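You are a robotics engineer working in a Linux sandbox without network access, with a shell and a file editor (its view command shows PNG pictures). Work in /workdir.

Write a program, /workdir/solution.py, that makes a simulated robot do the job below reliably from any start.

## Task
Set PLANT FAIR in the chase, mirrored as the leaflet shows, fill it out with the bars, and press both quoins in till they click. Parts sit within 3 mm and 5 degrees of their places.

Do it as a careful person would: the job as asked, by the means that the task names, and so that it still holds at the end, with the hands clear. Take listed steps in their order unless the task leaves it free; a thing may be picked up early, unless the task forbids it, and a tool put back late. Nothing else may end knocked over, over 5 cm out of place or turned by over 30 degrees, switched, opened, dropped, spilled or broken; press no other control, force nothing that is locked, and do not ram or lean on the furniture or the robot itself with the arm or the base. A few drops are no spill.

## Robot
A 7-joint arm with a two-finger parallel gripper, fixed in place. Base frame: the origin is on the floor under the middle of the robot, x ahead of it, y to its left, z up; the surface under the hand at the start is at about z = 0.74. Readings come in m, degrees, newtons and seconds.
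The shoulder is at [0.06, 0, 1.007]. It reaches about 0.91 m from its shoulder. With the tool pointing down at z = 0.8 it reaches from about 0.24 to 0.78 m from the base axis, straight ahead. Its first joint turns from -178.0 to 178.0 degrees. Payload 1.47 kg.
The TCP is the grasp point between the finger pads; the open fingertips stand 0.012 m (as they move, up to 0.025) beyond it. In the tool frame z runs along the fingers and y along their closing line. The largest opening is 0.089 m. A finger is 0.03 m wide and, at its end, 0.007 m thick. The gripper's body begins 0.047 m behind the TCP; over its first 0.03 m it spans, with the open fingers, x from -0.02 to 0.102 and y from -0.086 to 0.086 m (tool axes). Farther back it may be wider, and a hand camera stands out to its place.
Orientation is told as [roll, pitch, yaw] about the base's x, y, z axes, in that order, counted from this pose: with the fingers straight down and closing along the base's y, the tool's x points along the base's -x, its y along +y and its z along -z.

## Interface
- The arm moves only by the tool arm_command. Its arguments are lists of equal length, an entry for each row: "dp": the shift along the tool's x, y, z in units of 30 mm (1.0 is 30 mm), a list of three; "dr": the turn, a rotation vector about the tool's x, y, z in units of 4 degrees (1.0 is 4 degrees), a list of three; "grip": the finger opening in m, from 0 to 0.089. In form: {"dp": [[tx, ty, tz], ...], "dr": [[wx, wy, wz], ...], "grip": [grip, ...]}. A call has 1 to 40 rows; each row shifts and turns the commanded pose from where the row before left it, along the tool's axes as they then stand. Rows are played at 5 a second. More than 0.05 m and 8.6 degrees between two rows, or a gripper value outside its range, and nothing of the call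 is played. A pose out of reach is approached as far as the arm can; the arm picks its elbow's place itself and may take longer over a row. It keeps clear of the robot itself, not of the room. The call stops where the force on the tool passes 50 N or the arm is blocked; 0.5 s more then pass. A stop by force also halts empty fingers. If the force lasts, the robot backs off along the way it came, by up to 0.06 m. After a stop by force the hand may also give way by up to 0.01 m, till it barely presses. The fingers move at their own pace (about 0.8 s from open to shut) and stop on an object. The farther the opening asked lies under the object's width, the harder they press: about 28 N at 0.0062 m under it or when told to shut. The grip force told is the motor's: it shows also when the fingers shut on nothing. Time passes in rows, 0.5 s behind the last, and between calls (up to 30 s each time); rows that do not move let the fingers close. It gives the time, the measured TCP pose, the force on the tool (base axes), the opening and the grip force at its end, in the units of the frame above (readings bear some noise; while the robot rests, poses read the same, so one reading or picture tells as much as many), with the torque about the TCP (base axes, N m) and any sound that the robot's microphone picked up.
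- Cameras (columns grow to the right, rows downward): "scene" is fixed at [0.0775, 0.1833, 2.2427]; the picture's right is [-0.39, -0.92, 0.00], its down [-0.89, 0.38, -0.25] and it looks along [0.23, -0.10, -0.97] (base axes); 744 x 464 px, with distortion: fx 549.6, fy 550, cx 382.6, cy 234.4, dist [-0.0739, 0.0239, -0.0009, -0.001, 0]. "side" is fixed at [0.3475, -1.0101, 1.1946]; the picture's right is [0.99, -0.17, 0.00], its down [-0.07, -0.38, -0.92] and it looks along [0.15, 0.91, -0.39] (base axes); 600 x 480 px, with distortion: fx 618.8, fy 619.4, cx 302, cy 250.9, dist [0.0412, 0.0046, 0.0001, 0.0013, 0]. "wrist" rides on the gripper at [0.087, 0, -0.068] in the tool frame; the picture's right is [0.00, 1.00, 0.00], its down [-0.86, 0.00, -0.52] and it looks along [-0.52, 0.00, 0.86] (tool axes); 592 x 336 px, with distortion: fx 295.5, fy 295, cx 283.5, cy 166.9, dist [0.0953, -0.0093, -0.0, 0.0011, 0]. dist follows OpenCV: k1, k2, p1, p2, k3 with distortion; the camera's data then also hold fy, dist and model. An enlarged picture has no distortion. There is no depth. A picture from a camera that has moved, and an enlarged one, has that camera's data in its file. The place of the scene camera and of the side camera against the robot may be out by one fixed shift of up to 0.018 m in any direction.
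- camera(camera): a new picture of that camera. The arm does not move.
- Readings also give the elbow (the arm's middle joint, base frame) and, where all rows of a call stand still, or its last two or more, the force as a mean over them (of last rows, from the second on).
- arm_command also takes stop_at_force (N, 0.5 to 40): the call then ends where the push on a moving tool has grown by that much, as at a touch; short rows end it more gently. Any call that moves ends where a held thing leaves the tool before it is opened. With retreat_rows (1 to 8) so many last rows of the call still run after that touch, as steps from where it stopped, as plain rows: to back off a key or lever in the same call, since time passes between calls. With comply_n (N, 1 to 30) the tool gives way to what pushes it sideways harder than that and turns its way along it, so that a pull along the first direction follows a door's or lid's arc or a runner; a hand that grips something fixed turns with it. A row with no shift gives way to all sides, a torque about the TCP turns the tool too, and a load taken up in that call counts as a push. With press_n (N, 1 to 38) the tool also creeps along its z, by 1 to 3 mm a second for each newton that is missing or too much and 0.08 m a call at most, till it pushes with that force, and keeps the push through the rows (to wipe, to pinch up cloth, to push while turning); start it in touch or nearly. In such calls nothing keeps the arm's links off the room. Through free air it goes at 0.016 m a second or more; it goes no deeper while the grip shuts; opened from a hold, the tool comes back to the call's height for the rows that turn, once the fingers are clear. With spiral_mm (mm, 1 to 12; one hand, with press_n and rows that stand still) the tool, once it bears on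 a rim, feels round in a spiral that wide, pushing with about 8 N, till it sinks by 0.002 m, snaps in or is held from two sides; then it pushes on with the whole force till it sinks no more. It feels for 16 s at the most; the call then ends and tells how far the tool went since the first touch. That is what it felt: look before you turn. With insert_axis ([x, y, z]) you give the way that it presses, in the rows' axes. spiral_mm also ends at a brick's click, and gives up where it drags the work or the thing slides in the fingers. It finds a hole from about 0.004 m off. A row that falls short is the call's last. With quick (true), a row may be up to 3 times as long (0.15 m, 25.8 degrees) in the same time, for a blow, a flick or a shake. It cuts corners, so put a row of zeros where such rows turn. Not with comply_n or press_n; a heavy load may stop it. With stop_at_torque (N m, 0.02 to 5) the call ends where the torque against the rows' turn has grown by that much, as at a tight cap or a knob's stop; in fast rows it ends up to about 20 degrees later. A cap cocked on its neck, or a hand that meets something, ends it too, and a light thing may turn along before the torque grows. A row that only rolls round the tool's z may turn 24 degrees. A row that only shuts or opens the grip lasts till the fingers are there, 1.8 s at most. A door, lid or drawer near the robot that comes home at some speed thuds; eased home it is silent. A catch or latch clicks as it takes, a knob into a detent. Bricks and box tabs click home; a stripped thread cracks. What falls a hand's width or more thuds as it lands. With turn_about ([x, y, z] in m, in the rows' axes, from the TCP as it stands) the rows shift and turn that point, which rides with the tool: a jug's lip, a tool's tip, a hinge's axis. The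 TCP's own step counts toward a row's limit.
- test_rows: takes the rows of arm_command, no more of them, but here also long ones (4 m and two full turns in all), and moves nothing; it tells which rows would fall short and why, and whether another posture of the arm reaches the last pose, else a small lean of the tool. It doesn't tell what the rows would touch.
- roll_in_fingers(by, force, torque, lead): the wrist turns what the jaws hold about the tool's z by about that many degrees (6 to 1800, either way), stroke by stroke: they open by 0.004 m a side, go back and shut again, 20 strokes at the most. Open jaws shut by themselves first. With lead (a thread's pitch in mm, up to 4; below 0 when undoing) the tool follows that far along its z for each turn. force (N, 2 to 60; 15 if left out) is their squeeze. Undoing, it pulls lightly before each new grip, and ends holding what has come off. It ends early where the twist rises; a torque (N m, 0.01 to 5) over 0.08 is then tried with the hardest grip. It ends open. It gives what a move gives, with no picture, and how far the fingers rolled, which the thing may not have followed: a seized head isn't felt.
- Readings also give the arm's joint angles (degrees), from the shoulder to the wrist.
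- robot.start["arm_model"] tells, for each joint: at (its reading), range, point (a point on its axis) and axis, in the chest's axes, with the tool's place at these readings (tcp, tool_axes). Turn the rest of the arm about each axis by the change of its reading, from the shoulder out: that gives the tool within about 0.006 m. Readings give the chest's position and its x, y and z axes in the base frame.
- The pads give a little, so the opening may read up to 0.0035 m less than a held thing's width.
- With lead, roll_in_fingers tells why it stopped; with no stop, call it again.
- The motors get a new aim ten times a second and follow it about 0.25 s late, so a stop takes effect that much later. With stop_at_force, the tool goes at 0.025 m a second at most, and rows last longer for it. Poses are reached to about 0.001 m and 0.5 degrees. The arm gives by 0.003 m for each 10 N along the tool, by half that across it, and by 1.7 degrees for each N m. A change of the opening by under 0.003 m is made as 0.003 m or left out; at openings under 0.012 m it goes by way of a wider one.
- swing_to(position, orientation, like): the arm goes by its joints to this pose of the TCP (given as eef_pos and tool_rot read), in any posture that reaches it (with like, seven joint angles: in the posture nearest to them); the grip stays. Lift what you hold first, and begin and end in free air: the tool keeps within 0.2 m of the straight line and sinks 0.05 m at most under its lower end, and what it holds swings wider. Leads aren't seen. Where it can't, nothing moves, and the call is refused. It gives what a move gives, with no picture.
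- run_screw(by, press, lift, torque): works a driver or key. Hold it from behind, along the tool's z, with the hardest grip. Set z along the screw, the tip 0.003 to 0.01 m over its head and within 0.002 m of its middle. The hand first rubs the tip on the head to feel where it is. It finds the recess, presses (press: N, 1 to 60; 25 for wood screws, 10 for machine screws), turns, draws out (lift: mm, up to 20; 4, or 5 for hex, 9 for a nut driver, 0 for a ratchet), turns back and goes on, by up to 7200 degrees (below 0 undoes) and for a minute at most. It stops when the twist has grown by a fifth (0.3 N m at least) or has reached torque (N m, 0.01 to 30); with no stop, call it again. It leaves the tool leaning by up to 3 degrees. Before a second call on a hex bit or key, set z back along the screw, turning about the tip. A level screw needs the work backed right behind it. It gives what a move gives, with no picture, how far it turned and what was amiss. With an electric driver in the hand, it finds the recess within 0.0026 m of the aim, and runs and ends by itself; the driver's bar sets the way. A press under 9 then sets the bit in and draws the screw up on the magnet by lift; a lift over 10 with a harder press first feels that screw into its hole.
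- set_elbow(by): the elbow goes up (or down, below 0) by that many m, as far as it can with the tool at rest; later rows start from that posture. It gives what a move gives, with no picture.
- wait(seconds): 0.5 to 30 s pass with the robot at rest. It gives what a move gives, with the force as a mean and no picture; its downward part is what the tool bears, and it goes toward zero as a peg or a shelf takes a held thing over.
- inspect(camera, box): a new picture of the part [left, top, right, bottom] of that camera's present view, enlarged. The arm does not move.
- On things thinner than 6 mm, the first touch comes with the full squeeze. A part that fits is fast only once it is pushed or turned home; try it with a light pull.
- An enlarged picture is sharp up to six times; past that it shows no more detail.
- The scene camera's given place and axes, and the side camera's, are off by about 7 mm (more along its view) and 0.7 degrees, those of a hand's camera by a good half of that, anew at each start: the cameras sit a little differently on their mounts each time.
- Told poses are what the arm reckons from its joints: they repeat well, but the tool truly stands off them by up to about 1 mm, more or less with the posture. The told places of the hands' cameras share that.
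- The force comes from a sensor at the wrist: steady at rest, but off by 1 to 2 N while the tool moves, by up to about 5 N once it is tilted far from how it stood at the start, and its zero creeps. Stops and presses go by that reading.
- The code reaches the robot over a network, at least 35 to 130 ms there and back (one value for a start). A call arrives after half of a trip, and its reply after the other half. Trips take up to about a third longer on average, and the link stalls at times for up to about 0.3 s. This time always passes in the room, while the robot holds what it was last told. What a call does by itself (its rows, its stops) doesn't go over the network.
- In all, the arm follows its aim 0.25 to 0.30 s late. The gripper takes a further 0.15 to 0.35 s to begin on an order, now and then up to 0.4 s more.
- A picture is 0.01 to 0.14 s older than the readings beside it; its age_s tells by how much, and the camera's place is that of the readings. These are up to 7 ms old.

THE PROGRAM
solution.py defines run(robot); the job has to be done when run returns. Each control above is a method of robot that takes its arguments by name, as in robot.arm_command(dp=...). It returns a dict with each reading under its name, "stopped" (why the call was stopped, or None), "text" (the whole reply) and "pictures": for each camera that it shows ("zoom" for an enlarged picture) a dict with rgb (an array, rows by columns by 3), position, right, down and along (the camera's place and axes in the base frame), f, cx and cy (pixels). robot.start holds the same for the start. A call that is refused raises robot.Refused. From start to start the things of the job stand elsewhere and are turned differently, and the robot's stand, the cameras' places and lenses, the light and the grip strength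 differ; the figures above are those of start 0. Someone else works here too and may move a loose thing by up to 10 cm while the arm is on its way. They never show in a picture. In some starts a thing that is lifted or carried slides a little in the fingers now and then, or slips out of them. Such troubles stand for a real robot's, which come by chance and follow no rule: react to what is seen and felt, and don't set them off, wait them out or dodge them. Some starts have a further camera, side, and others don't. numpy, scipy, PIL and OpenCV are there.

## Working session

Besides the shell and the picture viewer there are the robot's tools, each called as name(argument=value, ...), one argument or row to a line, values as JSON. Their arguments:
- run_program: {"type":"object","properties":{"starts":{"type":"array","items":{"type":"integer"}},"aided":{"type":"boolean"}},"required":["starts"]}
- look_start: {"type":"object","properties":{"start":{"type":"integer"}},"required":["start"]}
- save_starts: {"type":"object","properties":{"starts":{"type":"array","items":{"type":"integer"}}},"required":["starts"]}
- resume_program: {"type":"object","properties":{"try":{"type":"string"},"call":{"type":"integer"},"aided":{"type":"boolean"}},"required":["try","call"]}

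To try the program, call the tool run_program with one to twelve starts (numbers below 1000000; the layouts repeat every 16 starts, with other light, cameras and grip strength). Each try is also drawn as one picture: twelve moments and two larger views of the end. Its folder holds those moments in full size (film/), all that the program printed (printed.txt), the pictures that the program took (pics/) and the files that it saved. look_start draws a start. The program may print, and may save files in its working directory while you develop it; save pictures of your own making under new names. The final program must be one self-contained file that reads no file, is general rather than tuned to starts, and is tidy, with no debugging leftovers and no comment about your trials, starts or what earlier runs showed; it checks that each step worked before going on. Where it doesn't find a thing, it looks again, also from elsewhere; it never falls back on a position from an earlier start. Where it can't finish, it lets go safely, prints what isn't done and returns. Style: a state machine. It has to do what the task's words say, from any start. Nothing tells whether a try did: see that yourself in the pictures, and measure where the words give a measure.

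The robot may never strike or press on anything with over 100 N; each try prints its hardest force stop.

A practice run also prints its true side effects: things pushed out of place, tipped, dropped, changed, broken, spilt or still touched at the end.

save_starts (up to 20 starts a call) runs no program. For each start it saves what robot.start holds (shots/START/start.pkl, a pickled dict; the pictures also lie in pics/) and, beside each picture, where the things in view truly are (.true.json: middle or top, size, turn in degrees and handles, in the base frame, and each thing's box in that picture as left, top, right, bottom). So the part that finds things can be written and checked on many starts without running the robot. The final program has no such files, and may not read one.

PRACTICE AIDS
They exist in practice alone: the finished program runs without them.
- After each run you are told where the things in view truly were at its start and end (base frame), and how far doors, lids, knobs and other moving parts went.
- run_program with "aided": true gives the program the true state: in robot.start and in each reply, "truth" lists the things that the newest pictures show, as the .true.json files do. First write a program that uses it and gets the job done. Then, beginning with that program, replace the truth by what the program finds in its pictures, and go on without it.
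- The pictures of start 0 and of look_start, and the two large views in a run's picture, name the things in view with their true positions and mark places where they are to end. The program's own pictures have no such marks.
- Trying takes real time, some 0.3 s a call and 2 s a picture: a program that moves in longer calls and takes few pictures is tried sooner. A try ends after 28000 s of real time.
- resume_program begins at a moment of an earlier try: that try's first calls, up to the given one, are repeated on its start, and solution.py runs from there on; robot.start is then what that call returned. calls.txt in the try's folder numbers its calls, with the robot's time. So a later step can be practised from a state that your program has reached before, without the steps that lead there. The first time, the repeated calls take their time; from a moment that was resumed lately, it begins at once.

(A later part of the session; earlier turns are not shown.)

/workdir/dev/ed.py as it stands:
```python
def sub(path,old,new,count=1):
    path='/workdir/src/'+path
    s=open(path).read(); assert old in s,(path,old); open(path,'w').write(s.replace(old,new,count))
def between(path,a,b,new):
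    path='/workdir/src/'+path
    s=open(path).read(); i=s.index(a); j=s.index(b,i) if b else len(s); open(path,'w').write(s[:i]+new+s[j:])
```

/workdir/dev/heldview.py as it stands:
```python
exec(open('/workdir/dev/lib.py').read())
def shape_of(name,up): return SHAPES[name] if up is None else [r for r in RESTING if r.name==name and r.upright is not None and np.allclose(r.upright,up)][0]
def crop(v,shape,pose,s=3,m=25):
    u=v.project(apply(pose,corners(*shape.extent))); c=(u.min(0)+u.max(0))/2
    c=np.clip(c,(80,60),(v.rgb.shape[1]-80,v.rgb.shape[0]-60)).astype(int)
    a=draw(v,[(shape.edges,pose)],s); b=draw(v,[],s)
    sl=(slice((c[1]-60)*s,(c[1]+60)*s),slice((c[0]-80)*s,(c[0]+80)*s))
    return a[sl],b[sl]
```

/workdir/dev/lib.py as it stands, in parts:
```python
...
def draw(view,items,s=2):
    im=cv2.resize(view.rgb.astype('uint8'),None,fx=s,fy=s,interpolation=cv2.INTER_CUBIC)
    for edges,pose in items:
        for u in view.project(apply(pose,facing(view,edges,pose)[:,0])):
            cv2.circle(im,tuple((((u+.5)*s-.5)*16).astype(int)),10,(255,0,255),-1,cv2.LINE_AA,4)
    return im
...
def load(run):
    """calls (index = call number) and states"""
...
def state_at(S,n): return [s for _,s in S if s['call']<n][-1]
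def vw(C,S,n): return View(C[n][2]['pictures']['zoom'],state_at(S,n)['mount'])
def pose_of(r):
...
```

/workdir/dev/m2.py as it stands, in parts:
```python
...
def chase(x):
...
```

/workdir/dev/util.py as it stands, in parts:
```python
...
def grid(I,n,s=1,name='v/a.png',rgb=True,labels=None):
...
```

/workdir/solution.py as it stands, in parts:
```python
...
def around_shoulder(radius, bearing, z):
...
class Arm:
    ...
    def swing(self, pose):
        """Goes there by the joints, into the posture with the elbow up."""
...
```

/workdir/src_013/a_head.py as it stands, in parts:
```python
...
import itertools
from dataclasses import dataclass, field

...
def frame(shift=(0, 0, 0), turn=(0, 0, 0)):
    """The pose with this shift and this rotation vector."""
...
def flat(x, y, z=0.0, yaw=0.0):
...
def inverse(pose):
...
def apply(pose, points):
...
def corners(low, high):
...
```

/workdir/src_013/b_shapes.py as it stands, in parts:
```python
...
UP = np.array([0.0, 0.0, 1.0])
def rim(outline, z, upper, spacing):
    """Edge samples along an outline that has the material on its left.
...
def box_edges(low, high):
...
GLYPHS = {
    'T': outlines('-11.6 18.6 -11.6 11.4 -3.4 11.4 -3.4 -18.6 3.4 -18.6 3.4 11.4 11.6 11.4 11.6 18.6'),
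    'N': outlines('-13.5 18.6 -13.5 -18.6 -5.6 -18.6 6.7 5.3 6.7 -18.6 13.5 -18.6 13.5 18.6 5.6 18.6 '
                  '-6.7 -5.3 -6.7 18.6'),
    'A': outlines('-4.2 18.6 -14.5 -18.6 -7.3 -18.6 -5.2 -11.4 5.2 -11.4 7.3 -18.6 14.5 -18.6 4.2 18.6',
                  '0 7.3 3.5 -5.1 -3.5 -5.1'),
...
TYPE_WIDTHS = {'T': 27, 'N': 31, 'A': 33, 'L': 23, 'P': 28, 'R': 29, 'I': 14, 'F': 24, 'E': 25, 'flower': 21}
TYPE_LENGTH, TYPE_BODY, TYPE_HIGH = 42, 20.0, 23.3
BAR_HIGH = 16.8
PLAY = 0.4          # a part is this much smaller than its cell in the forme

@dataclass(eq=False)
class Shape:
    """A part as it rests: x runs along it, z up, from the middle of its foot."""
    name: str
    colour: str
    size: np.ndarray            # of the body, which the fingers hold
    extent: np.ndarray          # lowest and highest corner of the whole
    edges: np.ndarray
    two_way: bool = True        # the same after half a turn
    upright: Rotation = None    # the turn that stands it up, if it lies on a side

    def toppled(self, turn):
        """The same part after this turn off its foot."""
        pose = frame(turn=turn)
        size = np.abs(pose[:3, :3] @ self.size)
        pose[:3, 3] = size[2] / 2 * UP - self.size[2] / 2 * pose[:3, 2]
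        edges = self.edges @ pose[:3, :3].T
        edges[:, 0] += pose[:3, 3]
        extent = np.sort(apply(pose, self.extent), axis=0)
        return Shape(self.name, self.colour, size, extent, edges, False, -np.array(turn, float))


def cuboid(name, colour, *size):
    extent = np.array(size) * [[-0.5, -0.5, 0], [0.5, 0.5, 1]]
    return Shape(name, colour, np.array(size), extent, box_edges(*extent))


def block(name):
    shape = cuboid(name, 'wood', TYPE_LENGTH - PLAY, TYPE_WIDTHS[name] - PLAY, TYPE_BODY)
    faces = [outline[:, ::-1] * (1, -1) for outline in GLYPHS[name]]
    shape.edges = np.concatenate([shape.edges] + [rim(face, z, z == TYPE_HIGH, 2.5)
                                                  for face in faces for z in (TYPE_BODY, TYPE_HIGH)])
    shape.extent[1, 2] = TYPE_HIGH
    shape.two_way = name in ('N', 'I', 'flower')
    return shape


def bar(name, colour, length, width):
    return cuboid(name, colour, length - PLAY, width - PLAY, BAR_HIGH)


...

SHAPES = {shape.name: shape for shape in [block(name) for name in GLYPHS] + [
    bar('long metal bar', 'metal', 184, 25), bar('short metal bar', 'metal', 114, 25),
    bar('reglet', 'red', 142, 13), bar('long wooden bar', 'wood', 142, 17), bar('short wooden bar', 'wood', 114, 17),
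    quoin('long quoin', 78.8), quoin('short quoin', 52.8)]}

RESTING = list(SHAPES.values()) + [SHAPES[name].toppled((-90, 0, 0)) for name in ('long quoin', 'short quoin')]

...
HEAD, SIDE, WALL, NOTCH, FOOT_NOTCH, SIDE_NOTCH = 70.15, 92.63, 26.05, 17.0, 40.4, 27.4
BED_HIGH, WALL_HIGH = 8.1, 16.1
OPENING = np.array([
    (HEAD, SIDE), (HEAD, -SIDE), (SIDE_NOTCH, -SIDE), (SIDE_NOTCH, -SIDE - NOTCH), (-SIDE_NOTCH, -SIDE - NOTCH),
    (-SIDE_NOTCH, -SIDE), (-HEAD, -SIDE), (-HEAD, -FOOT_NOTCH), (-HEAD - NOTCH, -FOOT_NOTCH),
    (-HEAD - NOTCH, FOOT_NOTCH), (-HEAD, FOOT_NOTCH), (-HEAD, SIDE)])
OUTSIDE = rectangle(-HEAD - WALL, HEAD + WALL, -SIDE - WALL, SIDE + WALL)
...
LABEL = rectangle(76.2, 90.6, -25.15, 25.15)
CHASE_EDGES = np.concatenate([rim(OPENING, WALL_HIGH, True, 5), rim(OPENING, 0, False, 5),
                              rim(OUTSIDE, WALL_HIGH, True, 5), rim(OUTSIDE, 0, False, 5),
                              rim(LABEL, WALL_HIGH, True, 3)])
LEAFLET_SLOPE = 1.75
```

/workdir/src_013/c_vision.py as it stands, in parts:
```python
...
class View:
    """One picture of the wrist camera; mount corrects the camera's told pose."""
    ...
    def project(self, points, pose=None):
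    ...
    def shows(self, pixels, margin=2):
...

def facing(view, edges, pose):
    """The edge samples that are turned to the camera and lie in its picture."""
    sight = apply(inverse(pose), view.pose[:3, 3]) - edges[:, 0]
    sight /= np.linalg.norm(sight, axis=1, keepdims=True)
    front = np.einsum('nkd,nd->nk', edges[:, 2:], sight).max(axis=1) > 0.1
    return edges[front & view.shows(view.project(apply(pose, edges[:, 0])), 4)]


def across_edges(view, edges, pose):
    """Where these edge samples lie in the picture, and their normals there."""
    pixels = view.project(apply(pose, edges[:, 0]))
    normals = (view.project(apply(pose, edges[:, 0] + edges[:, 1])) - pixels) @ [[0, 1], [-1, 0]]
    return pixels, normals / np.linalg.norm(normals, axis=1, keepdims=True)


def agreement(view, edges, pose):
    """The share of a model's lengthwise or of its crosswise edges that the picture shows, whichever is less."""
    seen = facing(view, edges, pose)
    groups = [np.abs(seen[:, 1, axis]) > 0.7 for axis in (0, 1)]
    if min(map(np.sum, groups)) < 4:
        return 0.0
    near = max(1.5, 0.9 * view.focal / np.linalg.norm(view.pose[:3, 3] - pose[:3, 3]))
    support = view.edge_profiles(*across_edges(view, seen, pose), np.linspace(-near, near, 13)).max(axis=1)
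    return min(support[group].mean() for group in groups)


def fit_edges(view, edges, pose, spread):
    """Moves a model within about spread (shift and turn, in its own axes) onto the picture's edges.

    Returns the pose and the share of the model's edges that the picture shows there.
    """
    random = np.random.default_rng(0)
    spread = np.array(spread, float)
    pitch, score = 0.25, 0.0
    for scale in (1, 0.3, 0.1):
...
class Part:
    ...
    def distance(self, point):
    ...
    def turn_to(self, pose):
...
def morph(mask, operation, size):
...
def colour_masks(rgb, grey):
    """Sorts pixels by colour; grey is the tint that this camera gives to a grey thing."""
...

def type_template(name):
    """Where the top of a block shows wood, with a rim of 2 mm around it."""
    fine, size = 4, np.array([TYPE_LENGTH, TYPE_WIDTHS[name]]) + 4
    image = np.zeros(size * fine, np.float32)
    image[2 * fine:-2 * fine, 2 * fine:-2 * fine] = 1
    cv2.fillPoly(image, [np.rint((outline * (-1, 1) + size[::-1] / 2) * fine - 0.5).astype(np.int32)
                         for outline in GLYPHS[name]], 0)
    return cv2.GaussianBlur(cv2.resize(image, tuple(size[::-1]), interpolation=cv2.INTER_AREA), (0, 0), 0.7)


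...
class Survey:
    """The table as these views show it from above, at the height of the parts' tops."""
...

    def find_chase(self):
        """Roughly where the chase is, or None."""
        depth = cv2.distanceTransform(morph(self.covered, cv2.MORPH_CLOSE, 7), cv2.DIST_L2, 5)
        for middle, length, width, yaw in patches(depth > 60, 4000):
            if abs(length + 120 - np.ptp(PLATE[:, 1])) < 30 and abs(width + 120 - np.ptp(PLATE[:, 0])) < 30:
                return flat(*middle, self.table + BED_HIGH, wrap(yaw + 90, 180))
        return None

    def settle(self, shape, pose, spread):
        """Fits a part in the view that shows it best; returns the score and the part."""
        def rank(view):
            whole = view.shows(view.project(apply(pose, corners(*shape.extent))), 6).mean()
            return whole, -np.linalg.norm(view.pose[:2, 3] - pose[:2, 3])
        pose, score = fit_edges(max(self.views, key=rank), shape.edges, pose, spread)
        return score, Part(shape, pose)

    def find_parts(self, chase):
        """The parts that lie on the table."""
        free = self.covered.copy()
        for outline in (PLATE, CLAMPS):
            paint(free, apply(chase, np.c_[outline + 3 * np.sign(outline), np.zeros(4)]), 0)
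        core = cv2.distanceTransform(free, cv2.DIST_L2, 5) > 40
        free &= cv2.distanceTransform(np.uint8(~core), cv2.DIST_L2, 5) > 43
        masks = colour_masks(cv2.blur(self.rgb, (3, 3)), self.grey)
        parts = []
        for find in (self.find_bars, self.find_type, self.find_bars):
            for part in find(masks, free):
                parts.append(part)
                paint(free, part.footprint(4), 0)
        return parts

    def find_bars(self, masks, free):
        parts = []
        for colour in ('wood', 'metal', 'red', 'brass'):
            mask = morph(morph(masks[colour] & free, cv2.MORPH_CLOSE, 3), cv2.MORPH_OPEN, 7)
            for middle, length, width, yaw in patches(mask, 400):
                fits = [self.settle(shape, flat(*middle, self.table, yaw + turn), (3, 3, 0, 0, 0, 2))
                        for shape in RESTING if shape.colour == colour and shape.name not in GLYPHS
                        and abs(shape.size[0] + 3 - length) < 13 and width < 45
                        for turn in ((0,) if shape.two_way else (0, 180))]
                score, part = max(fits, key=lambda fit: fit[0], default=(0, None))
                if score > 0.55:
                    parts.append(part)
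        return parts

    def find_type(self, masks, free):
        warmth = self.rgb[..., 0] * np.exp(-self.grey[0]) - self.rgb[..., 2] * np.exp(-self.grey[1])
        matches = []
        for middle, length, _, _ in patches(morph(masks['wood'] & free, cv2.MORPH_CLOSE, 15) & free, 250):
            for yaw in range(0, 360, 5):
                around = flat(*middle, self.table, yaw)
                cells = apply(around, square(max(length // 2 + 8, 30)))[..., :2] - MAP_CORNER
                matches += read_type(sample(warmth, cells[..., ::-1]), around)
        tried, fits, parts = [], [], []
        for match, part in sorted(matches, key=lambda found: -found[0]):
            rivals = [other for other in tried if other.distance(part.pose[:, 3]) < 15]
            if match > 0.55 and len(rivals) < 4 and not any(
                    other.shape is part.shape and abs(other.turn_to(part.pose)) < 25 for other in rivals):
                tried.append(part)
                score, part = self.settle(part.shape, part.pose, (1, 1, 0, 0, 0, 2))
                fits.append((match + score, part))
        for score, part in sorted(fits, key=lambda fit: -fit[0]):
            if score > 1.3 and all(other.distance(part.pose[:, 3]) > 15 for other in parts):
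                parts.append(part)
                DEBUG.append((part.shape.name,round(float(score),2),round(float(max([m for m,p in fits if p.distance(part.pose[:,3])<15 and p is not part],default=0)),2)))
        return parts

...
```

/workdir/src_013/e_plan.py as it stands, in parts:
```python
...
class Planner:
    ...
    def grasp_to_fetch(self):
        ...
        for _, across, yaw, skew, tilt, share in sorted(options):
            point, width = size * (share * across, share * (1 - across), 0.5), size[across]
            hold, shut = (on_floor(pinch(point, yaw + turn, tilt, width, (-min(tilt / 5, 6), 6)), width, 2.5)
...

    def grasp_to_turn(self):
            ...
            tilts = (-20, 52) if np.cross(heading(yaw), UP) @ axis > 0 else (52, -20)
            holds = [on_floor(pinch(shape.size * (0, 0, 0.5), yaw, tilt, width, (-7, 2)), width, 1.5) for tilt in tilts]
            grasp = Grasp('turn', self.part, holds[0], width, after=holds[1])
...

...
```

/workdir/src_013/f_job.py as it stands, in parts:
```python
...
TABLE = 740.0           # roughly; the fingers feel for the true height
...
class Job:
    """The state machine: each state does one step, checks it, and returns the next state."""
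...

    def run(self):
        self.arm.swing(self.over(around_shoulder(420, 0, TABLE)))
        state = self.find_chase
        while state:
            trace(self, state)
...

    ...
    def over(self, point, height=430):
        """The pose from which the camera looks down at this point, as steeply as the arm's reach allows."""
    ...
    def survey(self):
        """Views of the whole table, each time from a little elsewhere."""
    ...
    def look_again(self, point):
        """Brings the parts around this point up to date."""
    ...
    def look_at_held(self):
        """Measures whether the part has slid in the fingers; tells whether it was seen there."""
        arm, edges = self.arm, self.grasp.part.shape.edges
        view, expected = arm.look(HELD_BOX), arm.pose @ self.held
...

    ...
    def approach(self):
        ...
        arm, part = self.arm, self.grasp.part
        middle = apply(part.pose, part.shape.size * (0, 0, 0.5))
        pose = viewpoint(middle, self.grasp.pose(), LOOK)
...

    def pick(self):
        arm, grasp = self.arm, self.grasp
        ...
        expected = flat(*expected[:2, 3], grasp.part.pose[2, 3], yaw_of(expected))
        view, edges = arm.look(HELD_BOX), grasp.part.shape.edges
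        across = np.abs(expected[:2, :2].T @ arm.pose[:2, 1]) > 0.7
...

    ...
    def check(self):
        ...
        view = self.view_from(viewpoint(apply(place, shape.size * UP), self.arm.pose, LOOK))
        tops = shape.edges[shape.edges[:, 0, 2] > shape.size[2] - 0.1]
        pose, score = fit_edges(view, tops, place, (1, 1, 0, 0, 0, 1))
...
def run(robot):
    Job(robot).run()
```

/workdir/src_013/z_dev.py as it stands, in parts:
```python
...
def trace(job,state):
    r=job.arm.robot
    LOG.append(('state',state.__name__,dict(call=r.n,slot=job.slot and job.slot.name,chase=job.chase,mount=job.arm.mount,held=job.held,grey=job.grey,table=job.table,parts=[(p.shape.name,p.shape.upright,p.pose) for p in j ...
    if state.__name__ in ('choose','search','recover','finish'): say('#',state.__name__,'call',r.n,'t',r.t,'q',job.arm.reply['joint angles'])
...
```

View /workdir/v/a.png

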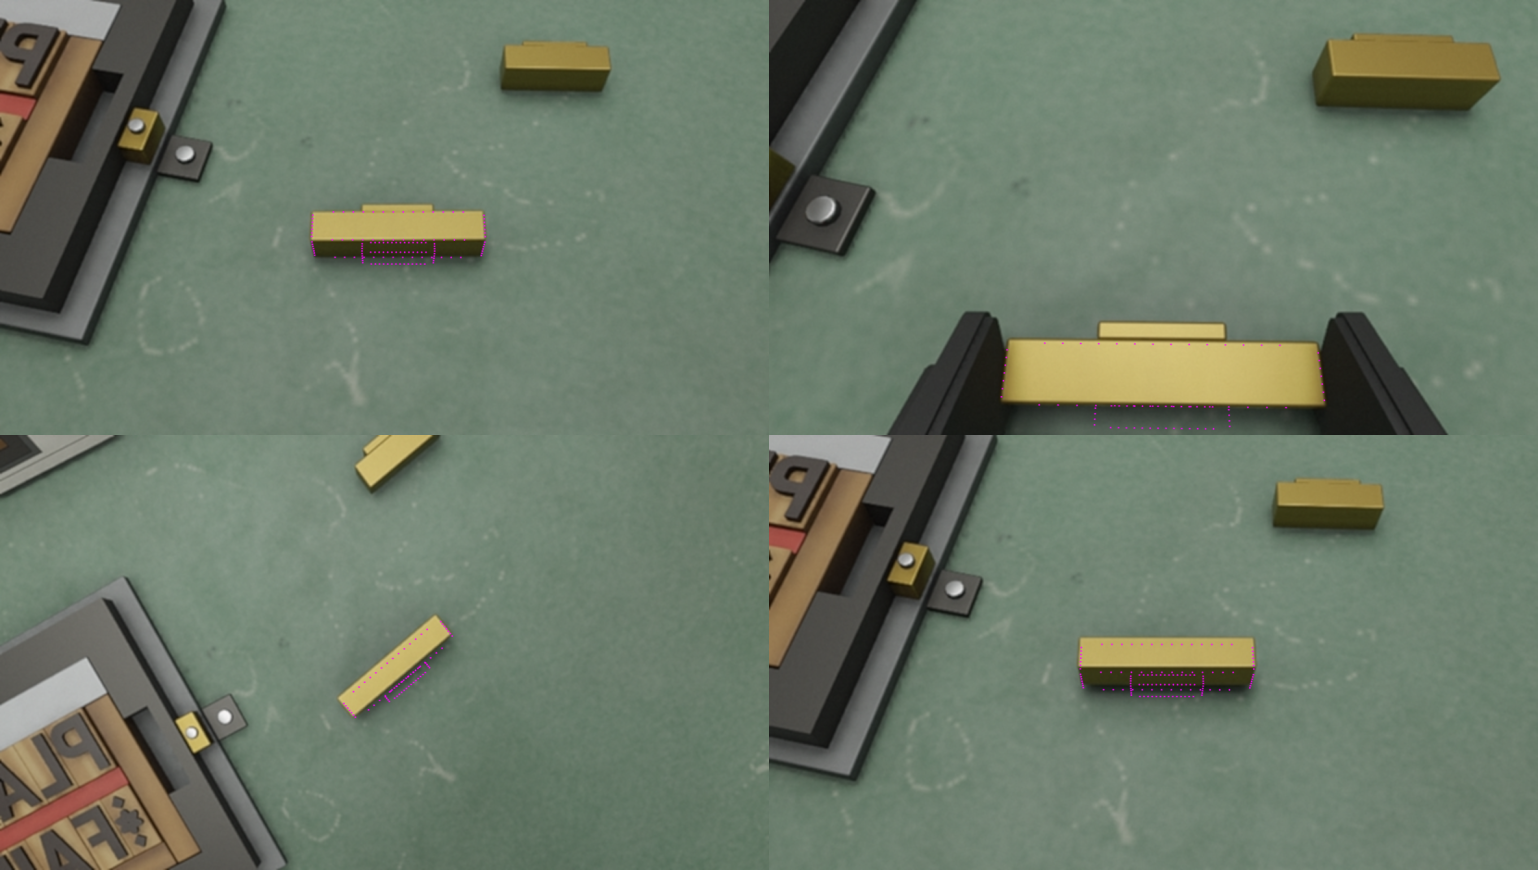

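```bash
cd /workdir; python3 - <<'E'
exec(open('dev/ed.py').read())
between('b_shapes.py','@dataclass(eq=False)\nclass Shape','SHAPES = {','''@dataclass(eq=False)
class Shape:
    """A part as it rests: z points up from the middle of its foot."""
    name: str
    colour: str
    boxes: np.ndarray           # lowest and highest corner of the body, which the fingers hold, and of what is on it
    edges: np.ndarray
    solid: int = 1              # so many of the boxes hide what is behind them
    two_way: bool = True        # the same after half a turn
    upright: np.ndarray = None  # the next quarter turn toward its foot, if it has fallen over

    def __post_init__(self):
        self.size, self.middle = np.ptp(self.boxes[0], axis=0), self.boxes[0].mean(axis=0)
        self.extent = np.array([self.boxes[:, 0].min(axis=0), self.boxes[:, 1].max(axis=0)])

    def toppled(self, turn):
        """The same part after this turn off its foot."""
        pose = frame(turn=turn)
        pose[:3, 3] = -apply(pose, self.middle) * (1, 1, 0) - apply(pose, self.extent)[:, 2].min() * UP
        edges = self.edges @ pose[:3, :3].T
        edges[:, 0] += pose[:3, 3]
        return replace(self, boxes=np.sort(apply(pose, self.boxes), axis=1), edges=edges, two_way=False,
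                       upright=-90 * np.sign(turn))

    def from_above(self):
        """Only what shows of it between its neighbours in the chase."""
        return replace(self, edges=self.edges[self.edges[:, 0, 2] > self.size[2] - 0.1])


def box(length, width, z0, z1):
    return np.array([(-length / 2, -width / 2, z0), (length / 2, width / 2, z1)])


def block(name):
    length, width = TYPE_LENGTH - PLAY, TYPE_WIDTHS[name] - PLAY
    body, relief = box(length, width, 0, TYPE_BODY), box(length - 4.4, width - 4, TYPE_BODY, TYPE_HIGH)
    edges = [rim(outline[:, ::-1] * (1, -1), z, z == TYPE_HIGH, 2.5) for outline in GLYPHS[name] for z in relief[:, 2]]
    return Shape(name, 'wood', np.array([body, relief]), np.concatenate([box_edges(*body)] + edges),
                 two_way=name in ('N', 'I', 'flower'))


def bar(name, colour, length, width):
    body = box(length - PLAY, width - PLAY, 0, BAR_HIGH)
    return Shape(name, colour, body[None], box_edges(*body))


def quoin(name, length):
    boxes = np.array([box(length, 15.8, 0, 14.8), box(33, 11, 14.8, 19.8)])
    return Shape(name, 'brass', boxes, np.concatenate([box_edges(*each) for each in boxes]), solid=2)


''')
sub('b_shapes.py',"[SHAPES[name].toppled((-90, 0, 0)) for name in ('long quoin', 'short quoin')]","[SHAPES[name].toppled((turn, 0, 0)) for turn in (90, 180)\n                                   for name in ('long quoin', 'short quoin')]")
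between('b_shapes.py','CHASE_EDGES =','LEAFLET_SLOPE','''CHASE = Shape('chase', 'metal', box(2 * HEAD, 2 * SIDE, -BED_HIGH, 0)[None], solid=0, edges=np.concatenate(
    [rim(outline, z, z > 0, 5) for outline in (OPENING, OUTSIDE) for z in (0, WALL_HIGH)]
    + [rim(LABEL, WALL_HIGH, True, 3)]))
''')
sub('a_head.py','from dataclasses import dataclass, field','from dataclasses import dataclass, replace')
between('c_vision.py','def facing(','def across_edges','''def facing(view, shape, pose):
    """The edge samples that are turned to the camera, not hidden, and lie in its picture."""
    edges = shape.edges
    sight = apply(inverse(pose), view.pose[:3, 3]) - edges[:, 0]
    sight /= np.linalg.norm(sight, axis=1, keepdims=True)
    shown = np.einsum('nkd,nd->nk', edges[:, 2:], sight).max(axis=1) > 0.1
    for low, high in shape.boxes[:shape.solid]:
        enters, leaves = np.sort([(side - edges[:, 0]) / sight for side in (low + 0.1, high - 0.1)], axis=0)
        shown &= leaves.min(axis=1) < np.maximum(enters.max(axis=1), 0)
    return edges[shown & view.shows(view.project(apply(pose, edges[:, 0])), 4)]


''')
sub('c_vision.py','def agreement(view, edges, pose)','def agreement(view, shape, pose)')
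sub('c_vision.py','def fit_edges(view, edges, pose','def fit_edges(view, shape, pose')
sub('c_vision.py','seen = facing(view, edges, pose)','seen = facing(view, shape, pose)',2)
sub('c_vision.py','CHASE_EDGES','CHASE',9)
between('c_vision.py','    def settle(self','    def find_parts','''    def settle(self, shape, pose, spread):
        """Fits a part in the view that shows it best; returns the score and the part."""
        pose, score = fit_edges(self.best_view(shape, pose), shape, pose, spread)
        return score, Part(shape, pose)

    def best_view(self, shape, pose):
        def rank(view):
            whole = view.shows(view.project(apply(pose, corners(*shape.extent))), 6).mean()
            return whole, -np.linalg.norm(view.pose[:2, 3] - pose[:2, 3])
        return max(self.views, key=rank)

    def outline_match(self, part):
        """How well the part's silhouette agrees with what hides the table there."""
        view = self.best_view(part.shape, part.pose)
        drawn = np.zeros(view.rgb.shape[:2], np.uint8)
        for each in part.shape.boxes:
            hull = cv2.convexHull(np.rint(16 * view.project(apply(part.pose, corners(*each)))).astype(np.int32))
            cv2.fillConvexPoly(drawn, hull, 1, shift=4)
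        near = morph(drawn, cv2.MORPH_DILATE, 17) > 0
        hidden = ~colour_masks(cv2.blur(view.rgb, (3, 3))[near], self.grey)['table']
        return np.sum(hidden & drawn[near]) / max(np.sum(hidden | drawn[near]), 1)

''')
sub('c_vision.py','''                score, part = max(fits, key=lambda fit: fit[0], default=(0, None))
''','''                say('    bar', [(p.shape.name[:7], p.shape.upright is None, round(s, 2), round(self.outline_match(p), 2)) for s, p in fits]) if colour == 'brass' else 0
                score, part = max(fits, key=lambda fit: fit[0] + 2 * self.outline_match(fit[1]), default=(0, None))
''')
s=open('src/f_job.py').read()
s=s.replace('CHASE_EDGES','CHASE').replace('part.shape.edges','part.shape').replace('arm, edges = self.arm','arm, shape = self.arm').replace('view, edges = arm.look','view, shape = arm.look').replace('(view, edges,','(view, shape,')
s=s.replace("tops = shape.edges[shape.edges[:, 0, 2] > shape.size[2] - 0.1]","tops = shape.from_above()").replace("part.shape.size * (0, 0, 0.5)","part.shape.middle")
open('src/f_job.py','w').write(s)
sub('e_plan.py',"size * (share * across, share * (1 - across), 0.5), size[across]","self.part.shape.middle + share * size * (across, 1 - across, 0), size[across]")
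sub('e_plan.py',"shape.size * (0, 0, 0.5)","shape.middle")
sub('z_dev.py',"slot=job.slot and job.slot.name,","slot=job.slot and job.slot.name,done=[s.part and s.part.pose for s in job.slots],")
E
sed -i 's/for edges,pose in items:/for shape,pose in items:/; s/facing(view,edges,pose)/facing(view,shape,pose)/' dev/lib.py; sed -i 's/(shape.edges,pose)/(shape,pose)/' dev/heldview.py
cat > dev/resume.py <<'E'
"""resume.py RUN CALL [state] [ndone]: writes solution.py that continues RUN from CALL"""
exec(open('/workdir/dev/lib.py').read())
import os
C,S=load(sys.argv[1]); call=int(sys.argv[2]); st=[s for _,s in S if s['call']<=call][-1]
done=[p is not None for p in st['done']] if 'done' in st else [k<int(sys.argv[4]) for k in range(18)]
tail=f'''
def _run(robot):
    job=Job(robot); job.chase=np.array({st['chase'].tolist()}); job.arm.mount=np.array({st['mount'].tolist()})
    job.grey=np.array({st['grey'].tolist()}); job.table={float(st['table'])}
    for slot,d in zip(job.slots,{done}):
        if d: slot.part=Part(SHAPES[slot.name],job.chase@slot.place)
    job.run(job.{sys.argv[3] if len(sys.argv)>3 else 'search'})
'''
os.system('/workdir/build.sh'); open('/workdir/solution.py','a').write(tail)
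E
python3 - <<'E'
exec(open('dev/ed.py').read())
sub('f_job.py','''    def run(self):
        self.arm.swing(self.over(around_shoulder(420, 0, TABLE)))
        state = self.find_chase
''','''    def run(self, state):
''')
sub('f_job.py','''    def find_chase(self):''','''    def begin(self):
        self.arm.swing(self.over(around_shoulder(420, 0, TABLE)))
        return self.find_chase

    def find_chase(self):''')
sub('f_job.py','Job(robot).run()','job = Job(robot)\n    job.run(job.begin)')
E
cat >> dev/lib.py <<'E'
def surveys(run):
    """each survey of a run: (first call, views, state after)"""
    C,S=load(run); out=[]
    for k,(name,st) in enumerate(S[:-1]):
        if name in('find_chase','search'):
            after=[s for _,s in S[k+1:] if s['chase'] is not None and not np.allclose(s['mount'],np.eye(4))][0]
            out.append((st['call'],[View(C[n][2]['pictures']['zoom'],after['mount']) for n in range(st['call']+1,S[k+1][1]['call']+1) if C[n][0]=='inspect'],after))
    return out
E
python3 - <<'E'
exec(open('/workdir/dev/lib.py').read())
def say(*a): print(*a)
np.set_printoptions(legacy='1.25')
for run in ('013','011'):
  for n,V,st in surveys(run)[:3]:
    print(run,n,len(Survey(V,st['table'],st['grey']).find_parts(st['chase'])))
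C,S=load('013'); st=state_at(S,418); print(len(Survey([vw(C,S,418)],st['table'],st['grey']).find_parts(st['chase'])))
for s in range(8):
    V,ch=survey(s); print(s,len(Survey(V[:7],740).find_parts(ch)))
E
```

```text
    bar [('short q', True, 0.48, 0.81), ('short q', False, 0.8, 0.91), ('short q', False, 0.75, 0.69), ('short q', False, 0.76, 0.82), ('short q', False, 0.77, 0.82)]
    bar [('long qu', True, 0.45, 0.86), ('long qu', False, 0.75, 0.91), ('long qu', False, 0.62, 0.8), ('long qu', False, 0.71, 0.86), ('long qu', False, 0.71, 0.86)]
013 1 19
    bar [('short q', True, 0.48, 0.8), ('short q', False, 0.79, 0.9), ('short q', False, 0.74, 0.69), ('short q', False, 0.74, 0.81), ('short q', False, 0.74, 0.81)]
    bar [('long qu', True, 0.45, 0.86), ('long qu', False, 0.75, 0.92), ('long qu', False, 0.62, 0.8), ('long qu', False, 0.71, 0.86), ('long qu', False, 0.71, 0.86)]
011 1 19
    bar [('short q', True, 0.51, 0.8), ('short q', False, 0.83, 0.88), ('short q', False, 0.64, 0.66), ('short q', False, 0.83, 0.79), ('short q', False, 0.83, 0.79)]
    bar [('long qu', True, 0.52, 0.8), ('long qu', False, 0.81, 0.88), ('long qu', False, 0.6, 0.73), ('long qu', False, 0.83, 0.83), ('long qu', False, 0.82, 0.82)]
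011 65 18
    bar [('short q', True, 0.45, 0.75), ('short q', False, 0.89, 0.88), ('short q', False, 0.63, 0.71), ('short q', False, 0.83, 0.8), ('short q', False, 0.84, 0.78)]
    bar [('long qu', True, 0.47, 0.8), ('long qu', False, 0.93, 0.87), ('long qu', False, 0.71, 0.74), ('long qu', False, 0.76, 0.83), ('long qu', False, 0.77, 0.82)]
011 116 17
    bar []
    bar [('long qu', True, 0.44, 0.86), ('long qu', False, 0.59, 0.79), ('long qu', False, 0.7, 0.79), ('long qu', False, 0.92, 0.9), ('long qu', False, 0.92, 0.9)]
    bar []
1
    bar [('short q', True, 0.53, 0.75), ('short q', False, 0.84, 0.86), ('short q', False, 0.58, 0.69), ('short q', False, 0.83, 0.77), ('short q', False, 0.83, 0.76)]
    bar [('long qu', True, 0.51, 0.83), ('long qu', False, 0.74, 0.9), ('long qu', False, 0.64, 0.79), ('long qu', False, 0.8, 0.84), ('long qu', False, 0.81, 0.84)]
0 19
    bar [('short q', True, 0.53, 0.75), ('short q', False, 0.88, 0.88), ('short q', False, 0.67, 0.71), ('short q', False, 0.85, 0.78), ('short q', False, 0.85, 0.77)]
    bar [('long qu', True, 0.54, 0.82), ('long qu', False, 0.8, 0.89), ('long qu', False, 0.6, 0.75), ('long qu', False, 0.83, 0.81), ('long qu', False, 0.81, 0.82)]
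1 19
    bar [('short q', True, 0.62, 0.78), ('short q', False, 0.91, 0.86), ('short q', False, 0.7, 0.69), ('short q', False, 0.89, 0.79), ('short q', False, 0.89, 0.79)]
    bar [('long qu', True, 0.58, 0.87), ('long qu', False, 0.63, 0.82), ('long qu', False, 0.88, 0.9), ('long qu', False, 0.75, 0.86), ('long qu', False, 0.76, 0.85)]
2 19
    bar [('short q', True, 0.55, 0.79), ('short q', False, 0.6, 0.76), ('short q', False, 0.82, 0.91), ('short q', False, 0.77, 0.82), ('short q', False, 0.75, 0.82)]
    bar [('long qu', True, 0.6, 0.86), ('long qu', False, 0.69, 0.79), ('long qu', False, 0.83, 0.9), ('long qu', False, 0.82, 0.86), ('long qu', False, 0.81, 0.85)]
3 19
    bar [('long qu', True, 0.53, 0.84), ('long qu', False, 0.78, 0.88), ('long qu', False, 0.61, 0.81), ('long qu', False, 0.76, 0.84), ('long qu', False, 0.77, 0.84)]
    bar [('short q', True, 0.55, 0.8), ('short q', False, 0.85, 0.9), ('short q', False, 0.59, 0.7), ('short q', False, 0.85, 0.81), ('short q', False, 0.85, 0.81)]
4 19
    bar [('short q', True, 0.54, 0.77), ('short q', False, 0.56, 0.72), ('short q', False, 0.81, 0.9), ('short q', False, 0.83, 0.8), ('short q', False, 0.83, 0.8)]
    bar [('long qu', True, 0.47, 0.76), ('long qu', False, 0.88, 0.86), ('long qu', False, 0.61, 0.73), ('long qu', False, 0.84, 0.82), ('long qu', False, 0.83, 0.81)]
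5 19
    bar [('short q', True, 0.52, 0.76), ('short q', False, 0.64, 0.71), ('short q', False, 0.82, 0.87), ('short q', False, 0.8, 0.8), ('short q', False, 0.8, 0.8)]
    bar [('long qu', True, 0.44, 0.75), ('long qu', False, 0.86, 0.85), ('long qu', False, 0.63, 0.71), ('long qu', False, 0.86, 0.77), ('long qu', False, 0.84, 0.79)]
6 19
    bar [('short q', True, 0.58, 0.77), ('short q', False, 0.88, 0.86), ('short q', False, 0.67, 0.67), ('short q', False, 0.85, 0.78), ('short q', False, 0.85, 0.79)]
    bar [('long qu', True, 0.44, 0.74), ('long qu', False, 0.54, 0.74), ('long qu', False, 0.8, 0.83), ('long qu', False, 0.85, 0.8), ('long qu', False, 0.85, 0.8)]
7 19
```

```bash
cd /workdir; python3 - <<'E'
exec(open('dev/ed.py').read())
between('c_vision.py','    def settle(self','    def find_parts','''    def best_view(self, part):
        def rank(view):
            whole = view.shows(view.project(apply(part.pose, corners(*part.shape.extent))), 6).mean()
            return whole, -part.distance(view.pose[:, 3])
        return max(self.views, key=rank)

''')
sub('c_vision.py','''def type_template(name):''','''def silhouette_match(view, part, grey):
    """How well the part's silhouette agrees with what hides the table there."""
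    drawn = np.zeros(view.rgb.shape[:2], np.uint8)
    for each in part.shape.boxes:
        hull = cv2.convexHull(np.rint(16 * view.project(apply(part.pose, corners(*each)))).astype(np.int32))
        cv2.fillConvexPoly(drawn, hull, 1, shift=4)
    near = morph(drawn, cv2.MORPH_DILATE, 17) > 0
    hidden = ~colour_masks(cv2.blur(view.rgb, (3, 3))[near], grey)['table']
    return np.sum(hidden & drawn[near]) / max(np.sum(hidden | drawn[near]), 1)


def identify(view, shapes, pose, spread, grey):
    """Which of these shapes lies at about this pose, either way round: the share of its edges seen, and the part."""
    fits = []
    for shape in shapes:
        for turn in (0,) if shape.two_way else (0, 180):
            found, score = fit_edges(view, shape, pose @ flat(0, 0, 0, turn), spread)
            fits.append((score, Part(shape, found)))
    say('    identify', [(p.shape.name[:7], p.shape.upright is None, round(s, 2), round(silhouette_match(view, p, grey), 2)) for s, p in fits]) if len(fits) > 2 else 0
    return max(fits, key=lambda fit: fit[0] + 4 * silhouette_match(view, fit[1], grey))


def type_template(name):''')
between('c_vision.py','                fits = [self.settle(shape','        return parts\n\n    def find_type','''                pose = flat(*middle, self.table, yaw)
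                shapes = [shape for shape in RESTING if shape.colour == colour and shape.name not in GLYPHS
                          and abs(shape.size[0] + 3 - length) < 13 and width < 45]
                if shapes:
                    view = self.best_view(Part(shapes[0], pose))
                    score, part = identify(view, shapes, pose, (3, 3, 0, 0, 0, 2), self.grey)
                    if score > 0.55:
                        parts.append(part)
''')
sub('c_vision.py','''                score, part = self.settle(part.shape, part.pose, (1, 1, 0, 0, 0, 2))
                fits.append((match + score, part))
''','''                pose, score = fit_edges(self.best_view(part), part.shape, part.pose, (1, 1, 0, 0, 0, 2))
                fits.append((match + score, Part(part.shape, pose)))
''')
between('f_job.py','        pose, score = fit_edges(view, part.shape, part.pose, (1.5','    def pick(self)','''        shapes = [shape for shape in RESTING if shape.name == part.shape.name]
        _, seen = identify(view, shapes, part.pose, (1.5, 1.5, 0, 0, 0, 1.5), self.grey)
        say('  seen', _, agreement(view, seen.shape, seen.pose), (inverse(part.pose) @ seen.pose)[:3, 3], part.turn_to(seen.pose))
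        if agreement(view, seen.shape, seen.pose) < 0.55:
            self.look_again(middle)
            return self.choose
        if seen.shape is not part.shape or abs(part.turn_to(seen.pose)) > 10:
            self.planner.part.shape, self.planner.part.pose = seen.shape, seen.pose
            return self.choose
        part.pose = seen.pose
        return self.pick

''')
E
python3 dev/resume.py 013 402 search 16
```

```text
1239 solution.py
```

resume_program(
  try="013_start1",
  call=402,
)

```text
start 1: the program ran to its end; ended at 682 s after 24 calls; force stops 0; side effects: none; picture: runs/014_start1/film.png
truly, at the start (base frame, m): long metal bar middle [0.382, -0.039, 0.749], turned 67.0 degrees; short metal bar middle [0.552, -0.53, 0.749], turned 84.0 degrees; red reglet middle [0.501, -0.178, 0.749], turned -12.0 degrees; short wooden bar middle [0.701, -0.213, 0.749], turned -128.0 degrees; long wooden bar middle [0.742, -0.353, 0.749], turned -92.0 degrees; wood type t block middle [0.347, 0.147, 0.752], turned 77.0 degrees; wood type n block middle [0.441, 0.303, 0.752], turned -77.0 degrees; wood type a block middle [0.74, 0.046, 0.752], turned 39.0 degrees; wood type l block middle [0.531, 0.34, 0.752], turned -109.0 degrees; wood type p block middle [0.435, 0.411, 0.752], turned -8.0 degrees; flower ornament middle [0.783, 0.363, 0.752], turned -158.0 degrees; wood type r block middle [0.376, 0.332, 0.752], turned -150.0 degrees; wood type i block middle [0.52, 0.204, 0.752], turned -80.0 degrees; wood type a block middle [0.568, 0.503, 0.752], turned -136.0 degrees; wood type f block middle [0.597, 0.22, 0.752], turned 134.0 degrees; flower ornament middle [0.438, 0.121, 0.752], turned -67.0 degrees
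truly, at the end (base frame, m): long metal bar middle [0.663, -0.01, 0.757], turned 90.0 degrees; short metal bar middle [0.593, 0.07, 0.757], turned 180.0 degrees; red reglet middle [0.602, -0.013, 0.757], turned 90.0 degrees; short wooden bar middle [0.593, -0.094, 0.757], turned 0.0 degrees; long wooden bar middle [0.544, -0.013, 0.757], turned -90.0 degrees; wood type t block middle [0.629, 0.044, 0.76], turned -90.0 degrees; wood type n block middle [0.629, 0.015, 0.76], turned -90.0 degrees; wood type a block middle [0.629, -0.017, 0.76], turned -90.0 degrees; wood type l block middle [0.629, -0.045, 0.76], turned -90.0 degrees; wood type p block middle [0.629, -0.07, 0.76], turned -90.0 degrees; flower ornament middle [0.574, -0.074, 0.76], turned 90.0 degrees; wood type r block middle [0.574, 0.022, 0.76], turned -90.0 degrees; wood type i block middle [0.574, 0.001, 0.76], turned -90.0 degrees; wood type a block middle [0.574, -0.023, 0.76], turned -90.0 degrees; wood type f block middle [0.574, -0.052, 0.76], turned -90.0 degrees; flower ornament middle [0.574, 0.047, 0.76], turned -90.0 degrees
         ~~~~~~~~~~~~~~~~~^^^^^^^^^^^^
  File "solution.py", line 480, in find_parts
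    for part in find(masks, free):
                ~~~~^^^^^^^^^^^^^
  File "solution.py", line 507, in find_type
    matches += read_type(sample(warmth, cells[..., ::-1]), around)
  File "solution.py", line 423, in read_type
    match = cv2.matchTemplate(warmth, template, cv2.TM_CCOEFF_NORMED)
cv2.error: OpenCV(4.12.0) /io/opencv/modules/imgproc/src/templmatch.cpp:1168: error: (-215:Assertion failed) (depth == CV_8U || depth == CV_32F) && type == _templ.type() && _img.dims() <= 2 in function 'matchTemplate'
```

```bash
cd /workdir; python3 - <<'E'
exec(open('dev/ed.py').read())
sub('c_vision.py',"warmth = self.rgb[..., 0] * np.exp(-self.grey[0]) - self.rgb[..., 2] * np.exp(-self.grey[1])","warmth = self.rgb[..., ::2] @ np.float32(np.exp(-self.grey) * (1, -1))")
E
python3 dev/resume.py 013 402 search 16
```

```text
1239 solution.py
```

resume_program(
  try="013_start1",
  call=402,
)

```text
start 1: the program ran to its end; ended at 1094 s after 312 calls; force stops 0; side effects: none; picture: runs/015_start1/film.png
truly, at the start (base frame, m): long metal bar middle [0.382, -0.039, 0.749], turned 67.0 degrees; short metal bar middle [0.552, -0.53, 0.749], turned 84.0 degrees; red reglet middle [0.501, -0.178, 0.749], turned -12.0 degrees; short wooden bar middle [0.701, -0.213, 0.749], turned -128.0 degrees; long wooden bar middle [0.742, -0.353, 0.749], turned -92.0 degrees; wood type t block middle [0.347, 0.147, 0.752], turned 77.0 degrees; wood type n block middle [0.441, 0.303, 0.752], turned -77.0 degrees; wood type a block middle [0.74, 0.046, 0.752], turned 39.0 degrees; wood type l block middle [0.531, 0.34, 0.752], turned -109.0 degrees; wood type p block middle [0.435, 0.411, 0.752], turned -8.0 degrees; flower ornament middle [0.783,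 0.363, 0.752], turned -158.0 degrees; wood type r block middle [0.376, 0.332, 0.752], turned -150.0 degrees; wood type i block middle [0.52, 0.204, 0.752], turned -80.0 degrees; wood type a block middle [0.568, 0.503, 0.752], turned -136.0 degrees; wood type f block middle [0.597, 0.22, 0.752], turned 134.0 degrees; flower ornament middle [0.438, 0.121, 0.752], turned -67.0 degrees
truly, at the end (base frame, m): long metal bar middle [0.663, -0.01, 0.757], turned 90.0 degrees; short metal bar middle [0.593, 0.07, 0.757], turned 180.0 degrees; red reglet middle [0.602, -0.013, 0.757], turned 90.0 degrees; short wooden bar middle [0.593, -0.094, 0.757], turned 0.0 degrees; long wooden bar middle [0.544, -0.013, 0.757], turned -90.0 degrees; wood type t block middle [0.629, 0.044, 0.76], turned -90.0 degrees; wood type n block middle [0.629, 0.015, 0.76], turned -90.0 degrees; wood type a block middle [0.629, -0.017, 0.76], turned -90.0 degrees; wood type l block middle [0.629, -0.045, 0.76], turned -90.0 degrees; wood type p block middle [0.629, -0.07, 0.76], turned -90.0 degrees; flower ornament middle [0.574, -0.074, 0.76], turned 90.0 degrees; wood type r block middle [0.574, 0.022, 0.76], turned -90.0 degrees; wood type i block middle [0.574, 0.001, 0.76], turned -90.0 degrees; wood type a block middle [0.574, -0.023, 0.76], turned -90.0 degrees; wood type f block middle [0.574, -0.052, 0.76], turned -90.0 degrees; flower ornament middle [0.574, 0.047, 0.76], turned -90.0 degrees
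Setback: the fingers missed the short quoin
Setback: the fingers missed the short quoin
Setback: the fingers missed the short quoin
Setback: the fingers missed the short quoin
Setback: the fingers missed the short quoin
Setback: the fingers missed the short quoin
Not done: short quoin
```

```bash
cd /workdir; grep -v identify runs/015_start1/trace.txt | cut -c1-260 | head -44; grep identify runs/015_start1/trace.txt | sed -n 3,7p
```

```text
# search call 0 t 0 q [-32.0, 20.1, 26.5, 90.0, -8.4, 72.4, -4.3]
stock 3 ['E', 'long quoi', 'short quo']
# choose call 24 t 680.4 q [-41.8, -36.2, 0.1, 133.7, -0.2, 69.0, 0.5]
long quoin turn [593.77 -26.61 761.71  39.05 -15.53 -12.6 ] 89.0
  seen 0.94 0.89 [-0.14 -0.08  0.  ] -0.26
  grip 80.2 78.8 [ 0.13 -0.13 -0.57] [0.0, 1.0, 2.6]
  gripped 0.57 0.87 [0.14 0.56 0.  ]
  turned False [ 1.63  0.17 -0.29]
  again [('long quoin', False)]
# choose call 42 t 713.0 q [-27.5, -6.5, 0.1, 113.4, 0.2, 52.2, -0.4]
long quoin turn [594.66 -26.55 761.71  38.88 -15.57 -12.55] 89.0
  seen 0.75 0.92 [ 0.11 -0.55  0.  ] 0.19
# choose call 46 t 717.8 q [-26.7, -0.9, -0.6, 127.3, 0.2, 32.7, 0.1]
long quoin set [586.23 -27.21 772.35 -50.28   0.     0.  ] 27.8
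  seen 0.76 0.96 [-0.26  0.39  0.  ] -0.55
  grip 16.0 15.8 [ 0.25 -0.1   0.35] [0.7, 0.3, -0.2]
  gripped 0.63 0.66 [ 0.4 -0.1  0. ]
  chase [(0.35, array([ 0.66, -0.2 ]), -0.33)]
  held 0.57 0.71 0.53 [-1.36  0.19 -1.36] [0.   5.34 0.  ] 16.0
  held 0.61 0.71 0.53 [-1.3   0.19 -1.35] [0.   5.24 0.  ] 16.0
  aside [580.   -27.   772.     0.    -0.06   0.08] True [ 577.54 -263.81  738.94] [ -7.02   1.54 152.85]
  again [('long quoin', False)]
# choose call 67 t 750.7 q [-32.6, -7.3, 5.2, 114.3, 1.1, 52.1, -0.9]
long quoin turn [579.22 -28.13 761.71 -88.82  -0.41  20.  ] 89.0
  seen 0.84 0.93 [0.07 0.38 0.  ] 0.08
# choose call 71 t 756.6 q [-44.0, 28.0, 0.1, 82.3, 19.6, 76.4, 67.2]
long quoin set [579.17 -26.98 772.35   0.1    0.     0.  ] 27.8
  seen 0.76 0.95 [-0.29  0.15  0.  ] -0.46
  grip 16.0 15.8 [ 0.46 -0.1  -0.05] [0.6, -0.1, 0.1]
  gripped 0.66 0.69 [ 1.51 -0.    0.  ]
  chase [(0.43, array([ 0.17, -0.01]), 0.16)]
  held 0.67 0.68 0.61 [ 1.27 -0.19 -1.6 ] [-0.   -1.36 -0.  ] 16.0
  held 0.67 0.67 0.63 [-2.33 -0.14 -1.6 ] [-0.    4.35  0.  ] 16.0
  down False 11.08 [ 0.19  0.82 14.1 ] [-0.1  -0.    0.15] [0.3, 1.9, -2.0]
  down False 11.08 [-0.5  -1.48 15.9 ] [-0.1   0.   -0.35] [0.2, 0.0, 0.3]
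  down True 11.08 [ 0.03  1.52 11.2 ] [0.   0.   0.15] [0.2, -0.2, -1.0]
  at [ 0.03  1.52 11.2 ] [0.   0.   0.15] [0.2, -0.2, -1.0] False
  check 0.84 0.97 [-0.16  0.61  0.  ] 0.28
  touch 22.1 [0.1, 0.0, 0.6]
   !! heard snap
  press 21.1 [-5.0, 0.2, 11.0] 
heard: snap
  press 21.1 [-12.4, 0.4, 25.8] 
  press 21.0 [-17.5, 0.5, 36.2] 
    identify [('long qu', True, 0.43, 0.84), ('long qu', False, 0.94, 0.88), ('long qu', False, 0.72, 0.77), ('long qu', False, 0.65, 0.83), ('long qu', False, 0.66, 0.84)]
    identify [('short q', True, 0.5, 0.81), ('short q', False, 0.85, 0.86), ('short q', False, 0.53, 0.68), ('short q', False, 0.82, 0.8), ('short q', False, 0.82, 0.82)]
    identify [('long qu', True, 0.71, 0.89), ('long qu', False, 0.65, 0.81), ('long qu', False, 0.74, 0.81), ('long qu', False, 0.83, 0.93), ('long qu', False, 0.82, 0.93)]
    identify [('long qu', True, 0.75, 0.93), ('long qu', False, 0.68, 0.82), ('long qu', False, 0.7, 0.81), ('long qu', False, 0.56, 0.92), ('long qu', False, 0.56, 0.92)]
    identify [('long qu', True, 0.76, 0.92), ('long qu', False, 0.66, 0.81), ('long qu', False, 0.72, 0.82), ('long qu', False, 0.66, 0.94), ('long qu', False, 0.66, 0.94)]
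```

```bash
cd /workdir; grep -v identify runs/015_start1/trace.txt | cut -c1-200 | sed -n 45,62p; python3 - <<'E'
exec(open('/workdir/dev/heldview.py').read())
C,S=load('015')
print([(n,st['call']) for n,st in S][:30])
I=[]
def cr(v,sh,pose,s,hw=60,hh=45):
    c=v.project(apply(pose,sh.middle)); c=np.clip(c,(hw,hh),(v.rgb.shape[1]-hw,v.rgb.shape[0]-hh)).astype(int)
    sl=(slice((c[1]-hh)*s,(c[1]+hh)*s),slice((c[0]-hw)*s,(c[0]+hw)*s))
    return draw(v,[(sh,pose)],s)[sl],draw(v,[],s)[sl]
g=state_at(S,51)['grasp']; sh=SHAPES['long quoin']
for n in (42,46,50):
    v=vw(C,S,n); I+=cr(v,sh,g[3],3,80,80)
grid(I[::2]+I[1::2],3,1)
J=[]
for n in range(51,62):
    if C[n][0]=='inspect':
        st=state_at(S,n); v=vw(C,S,n); held=st['held'] if st['held'] is not None else inverse(g[4])
        J.append(draw(v,[(sh,pose_of(C[n-1][2])@held)],2)[100:,200:1000])
grid(J,2,1,name='v/b.png')
E
```

```text
# choose call 98 t 803.0 q [4.8, 12.9, -6.1, 128.6, 2.2, 38.4, 87.0]
short quoin fetch [714.6  -27.36 767.87 127.34   0.     0.  ] 32.8
  seen 0.93 0.95 [-0.01 -0.17  0.  ] 0.46
  grip 21.3 14.8 [0.35 0.23 0.27] [0.6, 0.2, 0.0]
SETBACK the fingers missed the short quoin
# recover call 107 t 820.4 q [-27.9, 67.9, 1.4, 43.8, -1.2, 68.2, -127.2]
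# search call 109 t 823.6 q [-28.0, 65.3, 1.6, 42.8, -1.3, 71.7, -127.2]
stock 2 ['E', 'short quo']
# choose call 133 t 848.7 q [-32.2, -35.6, -0.7, 133.2, -0.4, 69.4, 0.3]
short quoin fetch [712.28 -27.53 767.87 128.15   0.     0.  ] 32.8
  seen 0.94 0.92 [ 0.22 -0.99  0.  ] -0.35
  grip 21.3 14.8 [ 0.03 -0.29 -0.03] [0.5, 0.3, -0.1]
SETBACK the fingers missed the short quoin
# recover call 142 t 866.9 q [-28.2, 67.4, 1.8, 44.6, -1.9, 68.1, -127.2]
# search call 144 t 870.1 q [-28.2, 65.0, 2.0, 43.3, -2.0, 71.8, -127.2]
stock 2 ['E', 'short quo']
# choose call 168 t 894.4 q [-50.0, -36.0, -0.7, 133.5, -0.5, 69.2, 0.7]
short quoin fetch [710.66 -27.61 767.87 128.26   0.     0.  ] 32.8
[('search', 0), ('choose', 24), ('approach', 24), ('pick', 28), ('turn_over', 34), ('choose', 42), ('approach', 42), ('choose', 46), ('approach', 46), ('pick', 50), ('carry', 54), ('set_aside', 57), ('choose', 67), ('approach', 67), ('choose', 71), ('approach', 71), ('pick', 75), ('carry', 79), ('insert', 82), ('check', 90), ('lock', 92), ('choose', 98), ('approach', 98), ('pick', 102), ('recover', 107), ('search', 109), ('choose', 133), ('approach', 133), ('pick', 137), ('recover', 142)]
```

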